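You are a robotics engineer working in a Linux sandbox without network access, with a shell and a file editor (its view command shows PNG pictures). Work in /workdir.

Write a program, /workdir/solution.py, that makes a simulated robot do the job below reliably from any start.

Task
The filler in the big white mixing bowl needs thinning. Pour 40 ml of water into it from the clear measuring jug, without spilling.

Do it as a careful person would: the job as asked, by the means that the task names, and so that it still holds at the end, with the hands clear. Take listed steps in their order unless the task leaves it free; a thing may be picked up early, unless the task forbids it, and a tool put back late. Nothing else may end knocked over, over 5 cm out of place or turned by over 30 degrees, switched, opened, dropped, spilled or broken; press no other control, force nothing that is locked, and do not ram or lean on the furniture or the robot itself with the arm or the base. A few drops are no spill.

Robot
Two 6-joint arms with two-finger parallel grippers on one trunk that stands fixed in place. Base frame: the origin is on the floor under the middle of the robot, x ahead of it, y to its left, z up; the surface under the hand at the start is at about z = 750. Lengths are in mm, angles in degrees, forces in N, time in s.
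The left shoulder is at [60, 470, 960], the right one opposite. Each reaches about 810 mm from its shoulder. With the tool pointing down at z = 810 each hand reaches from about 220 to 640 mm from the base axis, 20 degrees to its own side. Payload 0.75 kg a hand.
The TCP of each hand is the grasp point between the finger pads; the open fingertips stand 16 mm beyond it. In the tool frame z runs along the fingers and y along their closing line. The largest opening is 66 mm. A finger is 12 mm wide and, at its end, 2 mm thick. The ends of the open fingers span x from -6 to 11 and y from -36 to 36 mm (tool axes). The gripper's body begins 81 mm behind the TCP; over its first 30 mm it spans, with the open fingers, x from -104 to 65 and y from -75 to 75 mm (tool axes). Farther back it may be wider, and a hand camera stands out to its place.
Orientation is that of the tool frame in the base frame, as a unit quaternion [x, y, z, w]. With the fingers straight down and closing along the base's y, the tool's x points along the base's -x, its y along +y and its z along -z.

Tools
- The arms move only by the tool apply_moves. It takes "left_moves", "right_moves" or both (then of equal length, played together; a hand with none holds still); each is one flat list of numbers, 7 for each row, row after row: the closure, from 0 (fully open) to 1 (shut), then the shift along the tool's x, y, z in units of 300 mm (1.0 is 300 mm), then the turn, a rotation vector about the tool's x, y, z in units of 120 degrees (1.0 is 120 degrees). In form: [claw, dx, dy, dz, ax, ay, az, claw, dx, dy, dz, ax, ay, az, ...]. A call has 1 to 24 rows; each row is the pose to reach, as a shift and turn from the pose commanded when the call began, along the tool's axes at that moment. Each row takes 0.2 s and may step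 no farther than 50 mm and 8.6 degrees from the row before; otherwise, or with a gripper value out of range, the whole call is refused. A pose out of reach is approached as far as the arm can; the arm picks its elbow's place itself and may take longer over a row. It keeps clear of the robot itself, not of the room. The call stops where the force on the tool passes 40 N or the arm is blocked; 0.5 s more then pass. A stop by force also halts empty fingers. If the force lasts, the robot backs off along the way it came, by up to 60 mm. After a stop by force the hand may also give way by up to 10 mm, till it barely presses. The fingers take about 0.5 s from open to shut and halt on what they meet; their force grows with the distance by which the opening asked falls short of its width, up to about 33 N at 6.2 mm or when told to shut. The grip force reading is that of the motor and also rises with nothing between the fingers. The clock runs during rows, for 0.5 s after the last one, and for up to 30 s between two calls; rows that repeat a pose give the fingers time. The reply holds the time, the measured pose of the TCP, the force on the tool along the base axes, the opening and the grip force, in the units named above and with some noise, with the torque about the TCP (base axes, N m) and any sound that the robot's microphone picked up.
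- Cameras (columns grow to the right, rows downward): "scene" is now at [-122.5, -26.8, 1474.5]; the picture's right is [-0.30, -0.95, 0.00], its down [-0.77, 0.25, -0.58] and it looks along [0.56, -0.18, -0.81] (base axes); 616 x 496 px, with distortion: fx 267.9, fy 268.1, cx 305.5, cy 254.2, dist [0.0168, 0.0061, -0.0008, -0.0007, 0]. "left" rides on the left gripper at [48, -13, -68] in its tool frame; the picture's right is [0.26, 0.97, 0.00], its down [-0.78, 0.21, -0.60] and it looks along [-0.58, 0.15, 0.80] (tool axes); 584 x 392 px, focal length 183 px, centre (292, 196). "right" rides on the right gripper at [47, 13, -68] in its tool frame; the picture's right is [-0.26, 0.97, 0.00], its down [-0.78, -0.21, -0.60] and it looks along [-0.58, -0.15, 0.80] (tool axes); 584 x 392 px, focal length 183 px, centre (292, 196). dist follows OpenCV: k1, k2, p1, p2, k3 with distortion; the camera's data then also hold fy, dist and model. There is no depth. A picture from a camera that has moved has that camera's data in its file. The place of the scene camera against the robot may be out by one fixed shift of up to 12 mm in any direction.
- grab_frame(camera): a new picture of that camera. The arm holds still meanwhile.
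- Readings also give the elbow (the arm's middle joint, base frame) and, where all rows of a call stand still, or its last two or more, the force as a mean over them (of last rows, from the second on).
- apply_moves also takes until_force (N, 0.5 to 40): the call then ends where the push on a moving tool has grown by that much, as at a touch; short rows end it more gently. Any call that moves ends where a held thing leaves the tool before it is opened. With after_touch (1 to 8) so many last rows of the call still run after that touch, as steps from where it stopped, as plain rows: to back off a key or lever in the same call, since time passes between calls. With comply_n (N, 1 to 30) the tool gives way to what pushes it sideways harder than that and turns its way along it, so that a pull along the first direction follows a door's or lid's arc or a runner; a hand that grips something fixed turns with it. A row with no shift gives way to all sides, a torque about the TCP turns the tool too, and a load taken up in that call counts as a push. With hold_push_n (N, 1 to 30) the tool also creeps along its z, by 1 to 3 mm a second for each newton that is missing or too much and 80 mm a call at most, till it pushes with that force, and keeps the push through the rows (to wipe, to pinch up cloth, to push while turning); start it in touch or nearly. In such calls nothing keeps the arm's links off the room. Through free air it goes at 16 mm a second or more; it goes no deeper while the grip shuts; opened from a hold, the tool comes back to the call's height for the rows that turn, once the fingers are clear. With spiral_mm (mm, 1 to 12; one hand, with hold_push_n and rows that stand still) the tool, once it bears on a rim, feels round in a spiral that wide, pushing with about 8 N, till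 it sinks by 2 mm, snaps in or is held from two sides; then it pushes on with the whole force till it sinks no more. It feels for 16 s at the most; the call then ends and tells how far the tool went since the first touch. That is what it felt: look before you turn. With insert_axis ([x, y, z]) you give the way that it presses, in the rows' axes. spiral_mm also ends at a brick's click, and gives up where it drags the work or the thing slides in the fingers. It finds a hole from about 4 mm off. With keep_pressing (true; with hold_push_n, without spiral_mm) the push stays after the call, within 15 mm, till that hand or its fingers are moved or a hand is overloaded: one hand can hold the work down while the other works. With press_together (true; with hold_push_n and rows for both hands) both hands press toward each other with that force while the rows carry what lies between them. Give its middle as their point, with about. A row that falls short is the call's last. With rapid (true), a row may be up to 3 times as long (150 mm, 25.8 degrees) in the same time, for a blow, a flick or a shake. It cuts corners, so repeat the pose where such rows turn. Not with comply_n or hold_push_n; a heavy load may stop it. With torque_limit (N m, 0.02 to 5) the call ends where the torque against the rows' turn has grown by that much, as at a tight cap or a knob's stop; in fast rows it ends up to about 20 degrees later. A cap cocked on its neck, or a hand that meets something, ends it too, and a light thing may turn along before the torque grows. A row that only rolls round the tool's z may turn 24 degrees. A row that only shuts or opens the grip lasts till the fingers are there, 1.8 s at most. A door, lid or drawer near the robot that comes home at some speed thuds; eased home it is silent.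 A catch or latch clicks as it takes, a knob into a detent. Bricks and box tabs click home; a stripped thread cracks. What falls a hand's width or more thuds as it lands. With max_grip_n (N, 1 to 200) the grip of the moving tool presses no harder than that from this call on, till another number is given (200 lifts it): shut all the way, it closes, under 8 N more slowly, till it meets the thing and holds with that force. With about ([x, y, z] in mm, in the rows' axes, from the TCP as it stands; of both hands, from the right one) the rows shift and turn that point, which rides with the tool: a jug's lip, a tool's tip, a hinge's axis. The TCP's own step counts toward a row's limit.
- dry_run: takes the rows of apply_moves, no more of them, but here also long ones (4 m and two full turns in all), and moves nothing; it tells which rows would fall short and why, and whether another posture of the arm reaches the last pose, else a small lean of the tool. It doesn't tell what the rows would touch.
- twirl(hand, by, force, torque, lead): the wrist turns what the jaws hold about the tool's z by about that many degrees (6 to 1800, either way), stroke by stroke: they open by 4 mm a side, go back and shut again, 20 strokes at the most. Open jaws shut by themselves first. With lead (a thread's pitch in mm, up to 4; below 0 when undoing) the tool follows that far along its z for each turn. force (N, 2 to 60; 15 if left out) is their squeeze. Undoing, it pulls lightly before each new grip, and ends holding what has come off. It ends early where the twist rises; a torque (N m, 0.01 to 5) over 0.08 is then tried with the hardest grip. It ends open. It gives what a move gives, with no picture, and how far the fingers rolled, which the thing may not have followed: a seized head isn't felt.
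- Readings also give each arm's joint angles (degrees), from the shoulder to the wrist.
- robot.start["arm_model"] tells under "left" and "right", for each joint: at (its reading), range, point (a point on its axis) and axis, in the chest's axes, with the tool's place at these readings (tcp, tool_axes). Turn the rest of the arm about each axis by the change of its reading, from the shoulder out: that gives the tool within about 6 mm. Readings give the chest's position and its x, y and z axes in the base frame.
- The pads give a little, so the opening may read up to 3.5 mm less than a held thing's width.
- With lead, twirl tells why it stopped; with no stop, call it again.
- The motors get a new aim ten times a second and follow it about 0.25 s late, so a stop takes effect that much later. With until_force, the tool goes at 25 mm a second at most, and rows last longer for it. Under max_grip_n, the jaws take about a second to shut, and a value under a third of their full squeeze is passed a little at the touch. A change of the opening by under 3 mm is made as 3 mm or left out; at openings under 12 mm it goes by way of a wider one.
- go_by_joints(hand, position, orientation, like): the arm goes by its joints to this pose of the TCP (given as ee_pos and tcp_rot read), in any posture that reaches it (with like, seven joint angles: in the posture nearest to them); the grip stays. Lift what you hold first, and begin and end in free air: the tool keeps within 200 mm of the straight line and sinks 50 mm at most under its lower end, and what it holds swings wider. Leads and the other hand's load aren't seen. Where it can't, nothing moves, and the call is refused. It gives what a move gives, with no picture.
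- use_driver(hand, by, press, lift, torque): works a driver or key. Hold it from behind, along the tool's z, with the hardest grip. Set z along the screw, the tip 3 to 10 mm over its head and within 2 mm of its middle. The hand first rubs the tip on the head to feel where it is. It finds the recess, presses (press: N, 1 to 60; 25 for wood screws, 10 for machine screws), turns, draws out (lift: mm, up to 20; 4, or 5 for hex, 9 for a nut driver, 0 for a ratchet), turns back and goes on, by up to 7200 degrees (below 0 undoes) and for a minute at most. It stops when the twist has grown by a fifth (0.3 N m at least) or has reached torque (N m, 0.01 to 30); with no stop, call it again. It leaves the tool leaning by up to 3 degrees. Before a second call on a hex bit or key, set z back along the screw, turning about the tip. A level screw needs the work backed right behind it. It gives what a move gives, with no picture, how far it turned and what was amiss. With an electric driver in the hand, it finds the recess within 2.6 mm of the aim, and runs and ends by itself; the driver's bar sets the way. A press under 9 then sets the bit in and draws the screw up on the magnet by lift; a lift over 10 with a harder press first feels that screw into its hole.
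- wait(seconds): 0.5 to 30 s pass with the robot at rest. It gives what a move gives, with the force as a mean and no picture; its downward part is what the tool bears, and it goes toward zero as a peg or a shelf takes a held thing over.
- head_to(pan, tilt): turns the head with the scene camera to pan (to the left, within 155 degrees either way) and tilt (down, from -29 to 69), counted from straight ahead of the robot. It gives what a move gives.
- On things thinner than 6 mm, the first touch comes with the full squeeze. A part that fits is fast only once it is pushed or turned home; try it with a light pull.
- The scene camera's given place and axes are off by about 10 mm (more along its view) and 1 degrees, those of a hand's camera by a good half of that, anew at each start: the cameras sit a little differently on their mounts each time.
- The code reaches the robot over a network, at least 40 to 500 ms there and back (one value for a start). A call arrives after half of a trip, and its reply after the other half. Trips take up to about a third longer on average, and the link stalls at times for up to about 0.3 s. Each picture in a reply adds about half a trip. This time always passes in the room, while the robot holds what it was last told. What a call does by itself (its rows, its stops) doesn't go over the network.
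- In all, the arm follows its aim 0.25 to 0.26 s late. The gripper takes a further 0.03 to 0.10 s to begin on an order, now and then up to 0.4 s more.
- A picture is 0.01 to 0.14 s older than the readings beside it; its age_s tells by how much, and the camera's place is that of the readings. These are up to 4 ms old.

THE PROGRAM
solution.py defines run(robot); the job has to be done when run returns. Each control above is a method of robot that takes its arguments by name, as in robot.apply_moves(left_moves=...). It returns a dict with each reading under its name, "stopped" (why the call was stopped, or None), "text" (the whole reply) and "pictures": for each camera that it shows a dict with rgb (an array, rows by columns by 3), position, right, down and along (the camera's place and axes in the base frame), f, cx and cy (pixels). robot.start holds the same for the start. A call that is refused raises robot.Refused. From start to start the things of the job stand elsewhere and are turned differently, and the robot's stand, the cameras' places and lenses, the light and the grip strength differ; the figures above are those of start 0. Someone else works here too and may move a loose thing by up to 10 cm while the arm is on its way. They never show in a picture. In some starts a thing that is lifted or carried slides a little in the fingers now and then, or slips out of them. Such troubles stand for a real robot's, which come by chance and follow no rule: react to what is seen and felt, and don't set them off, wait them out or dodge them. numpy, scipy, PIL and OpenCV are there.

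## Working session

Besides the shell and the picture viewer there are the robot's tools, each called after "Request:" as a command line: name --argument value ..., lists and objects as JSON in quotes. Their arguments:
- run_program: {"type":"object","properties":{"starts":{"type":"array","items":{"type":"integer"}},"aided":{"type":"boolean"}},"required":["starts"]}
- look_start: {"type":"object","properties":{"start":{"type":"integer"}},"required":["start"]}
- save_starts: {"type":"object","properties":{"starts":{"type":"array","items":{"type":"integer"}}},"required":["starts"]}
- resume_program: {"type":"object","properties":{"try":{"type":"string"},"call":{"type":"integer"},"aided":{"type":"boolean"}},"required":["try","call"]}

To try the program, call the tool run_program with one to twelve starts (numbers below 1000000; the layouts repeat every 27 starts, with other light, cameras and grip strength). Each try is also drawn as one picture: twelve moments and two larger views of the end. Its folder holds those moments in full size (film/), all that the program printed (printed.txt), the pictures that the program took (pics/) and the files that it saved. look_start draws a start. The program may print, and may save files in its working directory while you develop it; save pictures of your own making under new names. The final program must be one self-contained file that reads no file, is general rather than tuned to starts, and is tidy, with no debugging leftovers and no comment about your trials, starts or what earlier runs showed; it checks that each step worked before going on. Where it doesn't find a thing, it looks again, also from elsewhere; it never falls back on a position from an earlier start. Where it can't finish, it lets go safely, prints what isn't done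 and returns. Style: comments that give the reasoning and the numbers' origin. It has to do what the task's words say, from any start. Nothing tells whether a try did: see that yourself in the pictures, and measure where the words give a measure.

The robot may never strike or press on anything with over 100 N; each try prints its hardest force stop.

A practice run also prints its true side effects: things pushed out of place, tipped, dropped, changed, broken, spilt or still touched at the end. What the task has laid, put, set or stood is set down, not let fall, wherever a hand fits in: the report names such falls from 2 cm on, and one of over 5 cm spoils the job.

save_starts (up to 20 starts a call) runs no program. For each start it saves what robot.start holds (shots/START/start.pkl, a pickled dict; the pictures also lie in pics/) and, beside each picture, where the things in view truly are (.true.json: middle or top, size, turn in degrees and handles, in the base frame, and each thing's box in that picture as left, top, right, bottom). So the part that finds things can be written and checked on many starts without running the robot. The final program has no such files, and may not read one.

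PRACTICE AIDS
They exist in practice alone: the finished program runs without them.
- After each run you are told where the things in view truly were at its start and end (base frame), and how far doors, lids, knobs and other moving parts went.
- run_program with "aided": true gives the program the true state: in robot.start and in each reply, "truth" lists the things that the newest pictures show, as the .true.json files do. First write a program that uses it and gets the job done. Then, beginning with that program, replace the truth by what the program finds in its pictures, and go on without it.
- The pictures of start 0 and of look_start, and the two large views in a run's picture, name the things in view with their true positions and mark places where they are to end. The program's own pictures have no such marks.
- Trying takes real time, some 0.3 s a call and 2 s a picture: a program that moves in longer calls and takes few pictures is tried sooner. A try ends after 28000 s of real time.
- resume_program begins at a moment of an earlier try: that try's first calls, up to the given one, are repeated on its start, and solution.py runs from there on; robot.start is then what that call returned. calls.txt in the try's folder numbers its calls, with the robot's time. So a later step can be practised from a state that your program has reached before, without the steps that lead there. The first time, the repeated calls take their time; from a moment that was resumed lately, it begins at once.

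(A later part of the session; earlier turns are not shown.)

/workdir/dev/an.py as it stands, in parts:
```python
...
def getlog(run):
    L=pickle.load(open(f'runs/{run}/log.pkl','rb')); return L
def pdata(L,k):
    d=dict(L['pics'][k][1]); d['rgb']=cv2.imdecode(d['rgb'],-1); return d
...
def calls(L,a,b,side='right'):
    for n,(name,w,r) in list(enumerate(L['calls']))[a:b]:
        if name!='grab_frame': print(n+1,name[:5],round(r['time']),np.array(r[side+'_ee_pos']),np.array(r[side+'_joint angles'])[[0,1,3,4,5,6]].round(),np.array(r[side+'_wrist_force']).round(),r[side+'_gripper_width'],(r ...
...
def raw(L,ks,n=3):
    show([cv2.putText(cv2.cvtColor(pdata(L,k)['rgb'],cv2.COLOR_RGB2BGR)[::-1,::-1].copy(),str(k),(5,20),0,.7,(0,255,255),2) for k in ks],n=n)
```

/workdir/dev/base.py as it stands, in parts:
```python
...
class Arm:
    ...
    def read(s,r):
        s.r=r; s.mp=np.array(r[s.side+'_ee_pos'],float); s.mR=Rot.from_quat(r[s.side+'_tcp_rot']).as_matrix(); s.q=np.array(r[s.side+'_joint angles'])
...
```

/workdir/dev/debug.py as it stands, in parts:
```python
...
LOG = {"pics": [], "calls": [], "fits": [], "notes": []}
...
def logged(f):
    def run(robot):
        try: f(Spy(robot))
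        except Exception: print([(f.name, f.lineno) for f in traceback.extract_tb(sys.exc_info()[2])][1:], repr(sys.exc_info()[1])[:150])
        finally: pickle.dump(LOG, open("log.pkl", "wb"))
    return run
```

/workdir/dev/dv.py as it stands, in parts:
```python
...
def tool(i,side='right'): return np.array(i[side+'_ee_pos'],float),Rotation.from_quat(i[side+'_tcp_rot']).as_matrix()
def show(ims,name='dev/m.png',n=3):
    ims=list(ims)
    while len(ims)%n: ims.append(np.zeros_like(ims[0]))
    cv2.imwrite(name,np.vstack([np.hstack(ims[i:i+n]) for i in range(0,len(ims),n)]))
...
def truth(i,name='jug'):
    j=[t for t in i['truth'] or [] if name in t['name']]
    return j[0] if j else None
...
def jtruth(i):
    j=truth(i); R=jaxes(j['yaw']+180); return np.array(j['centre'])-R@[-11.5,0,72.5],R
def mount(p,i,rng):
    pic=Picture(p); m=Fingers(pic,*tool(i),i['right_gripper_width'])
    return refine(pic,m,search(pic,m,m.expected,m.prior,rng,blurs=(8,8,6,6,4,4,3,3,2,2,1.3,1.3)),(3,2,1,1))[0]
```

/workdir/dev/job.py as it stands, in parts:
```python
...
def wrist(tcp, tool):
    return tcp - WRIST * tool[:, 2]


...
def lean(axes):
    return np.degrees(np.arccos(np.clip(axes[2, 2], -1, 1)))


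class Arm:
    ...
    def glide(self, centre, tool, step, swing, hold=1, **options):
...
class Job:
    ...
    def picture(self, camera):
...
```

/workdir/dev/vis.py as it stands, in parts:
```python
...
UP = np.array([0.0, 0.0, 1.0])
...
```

```bash
cd /workdir; cat > /tmp/a.py <<'E'
exec(open('dev/an.py').read())
L=getlog('019_start119')
for k,(c,d,i) in enumerate(L['pics'][:27]):
    j=truth(i)
    if j and (k<9 or k>14): print(k,c[0],i['call'],round(i['time']),j['centre'],j.get('tilt'),j['yaw'],i['right_gripper_width'],end=' | ')
print(); calls(L,14,32); calls(L,61,84)
raw(L,[5,6,7,14,17,18,20,22,24],n=3)
E
python3 /tmp/a.py
```

```text
0 s 3 7 [369.0, 0.0, 822.0] 0 -176.0 65.9 | 1 r 5 13 [369.0, 0.0, 822.0] 0 -176.0 65.9 | 2 r 8 22 [369.0, 0.0, 822.0] 0 -176.0 30.1 | 3 r 11 27 [369.0, 0.0, 822.0] 0 -176.0 30.1 | 4 r 13 29 [369.0, 0.0, 822.0] 0 -176.0 30.1 | 5 r 16 32 [369.0, 0.0, 822.0] 0 -176.0 30.1 | 6 r 30 58 [383.0, -26.0, 831.0] 14 -149.0 8.3 | 7 r 35 79 [384.0, -32.0, 822.0] 0 -164.0 30.2 | 8 l 38 92 [384.0, -32.0, 822.0] 0 -164.0 30.2 | 15 r 55 131 [384.0, -32.0, 822.0] 0 -164.0 30.2 | 16 r 58 136 [384.0, -32.0, 822.0] 0 -164.0 30.2 | 17 r 60 140 [384.0, -32.0, 822.0] 0 -164.0 30.2 | 18 r 70 168 [583.0, -74.0, 1063.0] 49 139.0 8.3 | 19 r 72 170 [584.0, -69.0, 1045.0] 50 139.0 8.3 | 20 r 74 174 [582.0, -65.0, 1027.0] 52 140.0 8.3 | 21 r 76 176 [579.0, -63.0, 1008.0] 54 139.0 8.3 | 22 r 78 178 [578.0, -58.0, 989.0] 56 139.0 8.3 | 23 s 79 178 [578.0, -59.0, 988.0] 56 139.0 8.3 | 24 r 81 184 [575.0, -57.0, 987.0] 58 138.0 8.3 | 25 r 83 187 [570.0, -52.0, 990.0] 61 139.0 8.3 | 26 r 86 193 [575.0, -57.0, 984.0] 57 139.0 8.3 | 
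15 apply 31 [290.8 -35.3 877.3] [  46.   24.  119.  105.   44. -140.] [-7. -5.  2.] 30.1 
16 apply 32 [290.9 -36.5 878.8] [  46.   24.  118.  104.   45. -139.] [-6. -4.  2.] 30.1 
18 apply 35 [288.6 -10.9 869.3] [  48.   28.  114.  106.   44. -140.] [ -6. -10.   5.] 30.1 
19 apply 37 [284.9  10.6 858.6] [  51.   31.  111.  108.   43. -140.] [ -6. -11.   6.] 29.9 
20 apply 38 [286.5  13.  858.1] [  51.   32.  110.  108.   42. -140.] [ -7. -12.   7.] 29.9 
21 apply 40 [287.   13.2 857.3] [  51.   32.  110.  108.   42. -140.] [-5. -9.  8.] 29.9 
22 apply 41 [287.5  13.4 857.1] [  51.   32.  110.  109.   42. -140.] [-4. -9.  7.] 8.6 
23 apply 43 [285.6  10.9 861.1] [  51.   30.  110.  104.   40. -133.] [  5.   4. -12.] 8.6 
24 apply 45 [288.1  13.7 880.2] [  51.   28.  110.  104.   40. -134.] [ 12.  11. -13.] 8.6 
25 apply 47 [288.9  15.9 996. ] [  52.   15.  104.   80.   39. -102.] [  0.   2. -13.] 8.5 
26 apply 50 [ 305.2  -62.  1017.6] [  37.   18.   96.   67.   75. -115.] [-14.  -9.  -4.] 8.5 
27 apply 52 [305.8 -62.  947.6] [  37.   24.  100.   70.   71. -127.] [0. 0. 3.] 8.6 
28 apply 54 [306.2 -61.5 933.4] [  37.   26.  100.   70.   71. -128.] [-1. -2.  1.] 8.6 
29 apply 56 [306.1 -61.7 905.2] [  37.   30.  101.   72.   69. -132.] [1. 0. 2.] 8.6 
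30 apply 58 [305.8 -61.6 862.2] [  37.   35.  102.   75.   68. -140.] [ 2.  2. -4.] 8.3 stopped in row 11 (right hand): the force on the t
32 apply 61 [306.  -62.2 861.9] [  37.   35.  102.   74.   68. -139.] [-0. -1. -3.] 30.2 
62 apply 144 [307.3 -62.  865. ] [  38.   30.  111.   86.   57. -135.] [-8. -8.  6.] 30.2 
63 apply 147 [301.7 -40.9 855.9] [  41.   32.  110.   88.   55. -136.] [ -7. -11.   7.] 30.2 
64 apply 148 [301.6 -40.5 855.9] [  41.   32.  109.   89.   55. -136.] [-6. -8.  7.] 8.3 
65 apply 151 [299.2 -42.7 863.4] [  41.   31.  109.   86.   55. -131.] [  3.   4. -13.] 8.3 
66 apply 153 [301.7 -41.1 879.5] [  41.   29.  109.   85.   55. -130.] [  7.   6. -14.] 8.3 
67 apply 157 [302.4 -39.8 995.6] [  41.   15.  104.   73.   59. -108.] [  2.   3. -13.] 8.3 
68 apply 161 [ 590.   -68.5 1113.3] [ 29.  30.  57.  44.  40. -33.] [-16.  -8.  -6.] 8.3 
69 apply 166 [ 561.7  -48.3 1128.8] [ 29.  30.  57.  57.  47. -20.] [ -6.  -2. -11.] 8.3 
70 apply 168 [ 560.1  -45.2 1136.7] [ 29.  30.  57.  60.  46. -21.] [-1. -0.  1.] 8.3 
72 apply 170 [ 562.6  -41.8 1122.1] [ 29.  32.  58.  64.  46. -24.] [1. 1. 3.] 8.3 
74 apply 174 [ 562.2  -39.6 1105. ] [ 29.  32.  61.  68.  45. -28.] [1. 0. 3.] 8.3 
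76 apply 176 [ 560.8  -38.8 1087.1] [ 29.  32.  64.  73.  44. -32.] [ 2. -0.  2.] 8.3 
78 apply 178 [ 562.2  -35.7 1070.1] [ 29.  34.  66.  77.  44. -35.] [2. 0. 2.] 8.3 
81 apply 184 [ 561.5  -35.1 1069. ] [ 29.  34.  66.  78.  44. -34.] [-2. -1.  0.] 8.3 
83 apply 187 [ 559.7  -33.3 1072.7] [ 29.  34.  66.  80.  44. -33.] [3. 2. 2.] 8.3 
```

View /workdir/dev/m.png

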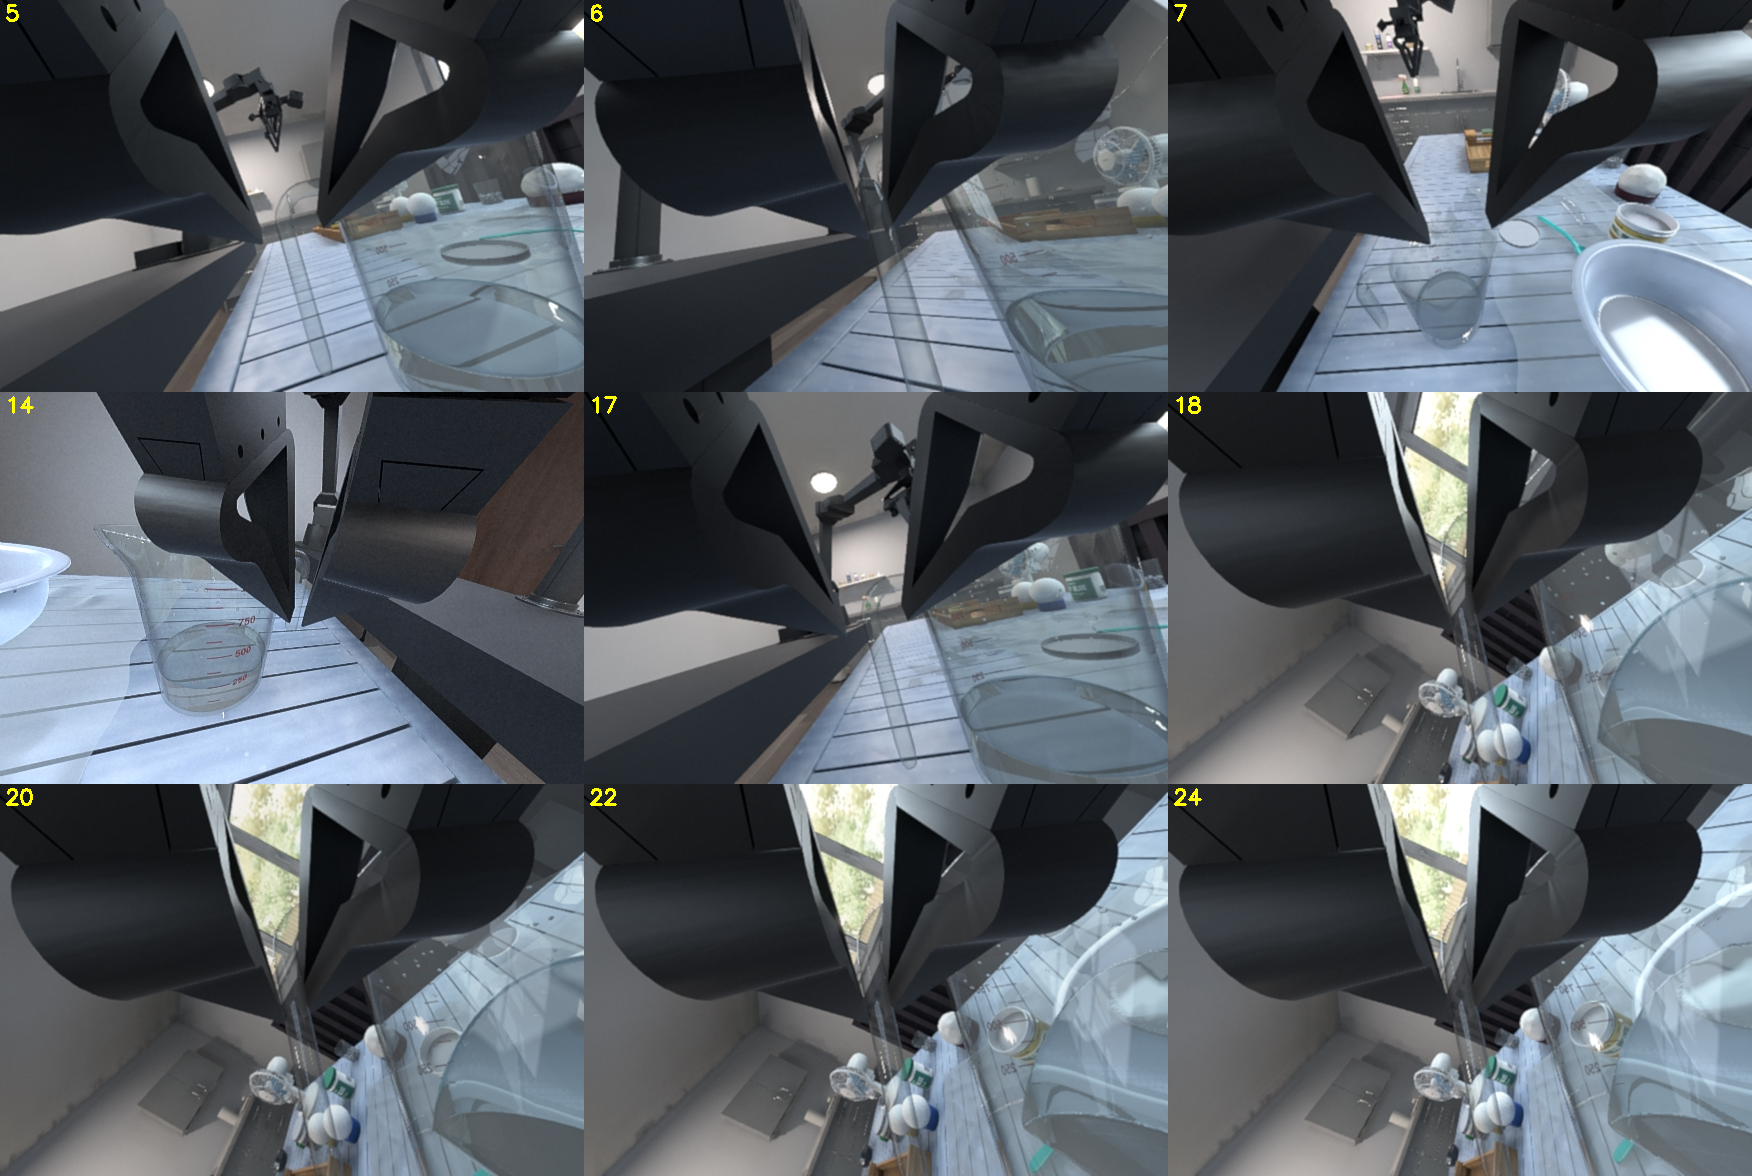

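```bash
cd /workdir; cat > dev/mkres.py <<'E'
exec(open('dev/an.py').read())
run,call=sys.argv[1],int(sys.argv[2])
L=getlog(run); g=[a for c,p,a in L['notes'] if a[0]=='grip' and c<=call][-1]; mount=[f for f in L['fits'] if f['kind']=='Fingers'][0]['state']
open('dev/res.py','w').write(f'''
def resumed(robot):
    job = Job(robot); job.right.claw = 1.0; job.side = {g[1]}
    job.hand_place, job.hand_axes = np.array({g[3].tolist()}), np.array({g[4].tolist()})
    job.home = np.array({g[5][0].tolist()}), np.array({g[5][1].tolist()}); job.mount = np.array({mount.tolist()})
    job.bowl = np.array({L['fits'][0]['state'].tolist()}); job.level = 33.1
    return job
def snap(job, cam="right", tag=""):
    job.picture(cam); i = LOG["pics"][-1][2]; j = [t for t in i["truth"] or [] if "jug" in t["name"]]
    dz = job.right.tcp[2] - (job.home[0] + job.home[1] @ job.hand_place)[2]
    if j:
        j = j[0]; print(tag, "dz%.1f" % dz, np.array(i["right_wrist_force"]).round().astype(int).tolist(), "w%.0f" % job.right.opening, "t%d" % j.get("tilt", 0), "y%d" % (j["yaw"] + 180), np.array(j["centre"]).astype(int).tolist(), int(j["foot_top_z"][1] - j["foot_top_z"][0]))
''')
E
python3 dev/mkres.py 019_start119 27; cat > dev/y1.py <<'E'
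def experiment(robot):
    job = resumed(robot); arm = job.right; snap(job)
    def down(d, step=5, hold=1): arm.glide(wrist(arm.aim_tcp, arm.aim_tool) - d * UP, arm.aim_tool, step, 3, hold)
    down(30, 10); snap(job); down(15); snap(job)
    for k in range(14):
        down(4.9); snap(job)
run = logged(experiment)
E
cat dev/vis.py dev/job.py dev/debug.py dev/res.py dev/y1.py > solution.py; python3 -c "import solution"
```

```text
(no output)
```

Request:
resume_program --try "019_start119" --call 27 --aided true

```text
start 119: the program ran to its end; ended at 80 s after 33 calls; force stops 0; side effects: spilled 6 ml or g; water jug is still touched; something was spilt; picture: runs/022_start119/film.png
truly, at the start (base frame, mm): measuring jug middle [369.0, 0.0, 822.0], turned -176.0 degrees; plastic mixing bowl middle [675.0, -94.0, 790.0], turned -90.0 degrees; tub lid middle [557.0, 133.0, 755.0], turned -90.0 degrees; plastic spoon middle [650.0, 109.0, 758.0], turned -72.0 degrees
truly, at the end (base frame, mm): measuring jug middle [389.0, -23.0, 829.0], turned -153.0 degrees; plastic mixing bowl middle [675.0, -94.0, 790.0], turned -90.0 degrees; tub lid middle [557.0, 133.0, 755.0], turned -90.0 degrees; plastic spoon middle [650.0, 109.0, 758.0], turned -72.0 degrees; plastic drop sheet middle [696.0, 38.0, 752.0], its own corners [[471.0, 388.0, 764.0], [482.0, -309.0, 756.0], [907.0, -302.0, 751.0], [859.0, 383.0, 757.0]], 100% lying open
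 dz90.5 [2, 0, 3] w9 t18 y34 [381, -23, 915] 175
 dz58.8 [2, -1, 2] w9 t18 y34 [383, -23, 882] 176
 dz44.9 [2, 0, 2] w9 t18 y34 [383, -23, 868] 175
 dz40.5 [1, 0, 2] w9 t18 y34 [382, -23, 863] 175
 dz33.8 [-2, -4, 2] w9 t18 y34 [382, -23, 856] 176
 dz30.2 [2, -1, 2] w9 t18 y34 [382, -23, 853] 175
 dz25.1 [2, 0, 2] w9 t18 y34 [382, -23, 848] 175
 dz18.4 [-3, -3, 2] w9 t18 y34 [382, -23, 840] 176
 dz14.7 [-2, -3, 3] w9 t18 y34 [382, -23, 836] 175
 dz11.5 [-2, -3, 4] w9 t18 y34 [382, -22, 834] 176
 dz9.2 [-4, -4, 6] w8 t18 y34 [382, -21, 833] 180
 dz6.2 [-4, -6, 7] w8 t17 y33 [383, -22, 832] 183
 dz2.4 [-10, -9, 9] w8 t15 y30 [384, -24, 831] 186
 dz-1.2 [-10, -10, 10] w8 t12 y27 [386, -26, 829] 182
 dz-2.9 [-11, -10, 15] w8 t12 y26 [387, -26, 829] 185
 dz-4.7 [-11, -11, 16] w9 t13 y26 [388, -25, 829] 188
 dz-5.8 [-12, -11, 18] w9 t13 y27 [389, -23, 829] 190
```

```bash
cd /workdir; ls runs/022_start119/film runs/021_start119/film; cat > /tmp/a.py <<'E'
exec(open('dev/an.py').read())
L=getlog('022_start119'); M=getlog('019_start119')
ims=[cv2.cvtColor(pdata(X,k)['rgb'],cv2.COLOR_RGB2BGR)[::-1,::-1].copy() for X,k in ((L,0),(L,7),(L,12),(M,30),(M,54),(M,78))]
show(ims,n=3)
for run in ['019_start%d'%s for s in (123,122,119,110,112,127,125,116,121,134)]+['018_start4','018_start13','018_start35']:
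    L=getlog(run); out=run[4:]
    for c,p,a in L['notes']:
        if a[0]=='grip':
            i=[x[2] for x in L['pics'][p:] if x[2]['right_gripper_width']<20 and truth(x[2])][:1]
            j0=truth(L['pics'][p-1][2]); r=L['calls'][c-1][2]
            if i:
                i=i[0]; j=truth(i); P,R=tool(i); A=R@a[4].T; b=P-A@a[3]; home=a[5]
                B0,A0=jtruth(L['pics'][p-1][2])
                out+=f" | w{a[2]} t{j.get('tilt')}/{lean(A):.0f} ext{j['foot_top_z'][1]-j['foot_top_z'][0]:.0f}"
    print(out)
E
python3 /tmp/a.py
```

```text
runs/021_start119/film:
00_185s.png
01_185s.png
02_185s.png
03_185s.png
04_185s.png
05_185s.png
06_187s.png
07_187s.png
08_187s.png
09_187s.png
10_187s.png
11_187s.png

runs/022_start119/film:
00_0s.png
01_6s.png
02_18s.png
03_26s.png
04_31s.png
05_37s.png
06_50s.png
07_57s.png
08_62s.png
09_68s.png
10_79s.png
11_80s.png
start123 | w9.5 t0/3 ext145
start122 | w8.5 t0/5 ext146
start119 | w8.6 t14/5 ext180 | w8.3 t49/43 ext227 | w8.6 t50/44 ext229 | w8.6 t51/45 ext226
start110 | w8.1 t2/6 ext154 | w9.6 t43/43 ext226
start112 | w8.6 t3/5 ext154 | w8.3 t53/44 ext231
start127 | w9.1 t0/4 ext146
start125 | w9.0 t2/7 ext152
start116 | w9.0 t0/3 ext145
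start121 | w8.5 t7/7 ext160
start134 | w9.5 t14/5 ext175 | w6.5 t20/16 ext208
start4 | w9.5 t55/50 ext231 | w8.5 t55/52 ext238 | w8.6 t59/53 ext234
start13 | w8.9 t53/49 ext241 | w9.6 t52/50 ext229 | w9.9 t54/53 ext236
start35 | w8.7 t50/52 ext228 | w8.4 t49/51 ext228 | w7.8 t51/52 ext227
```

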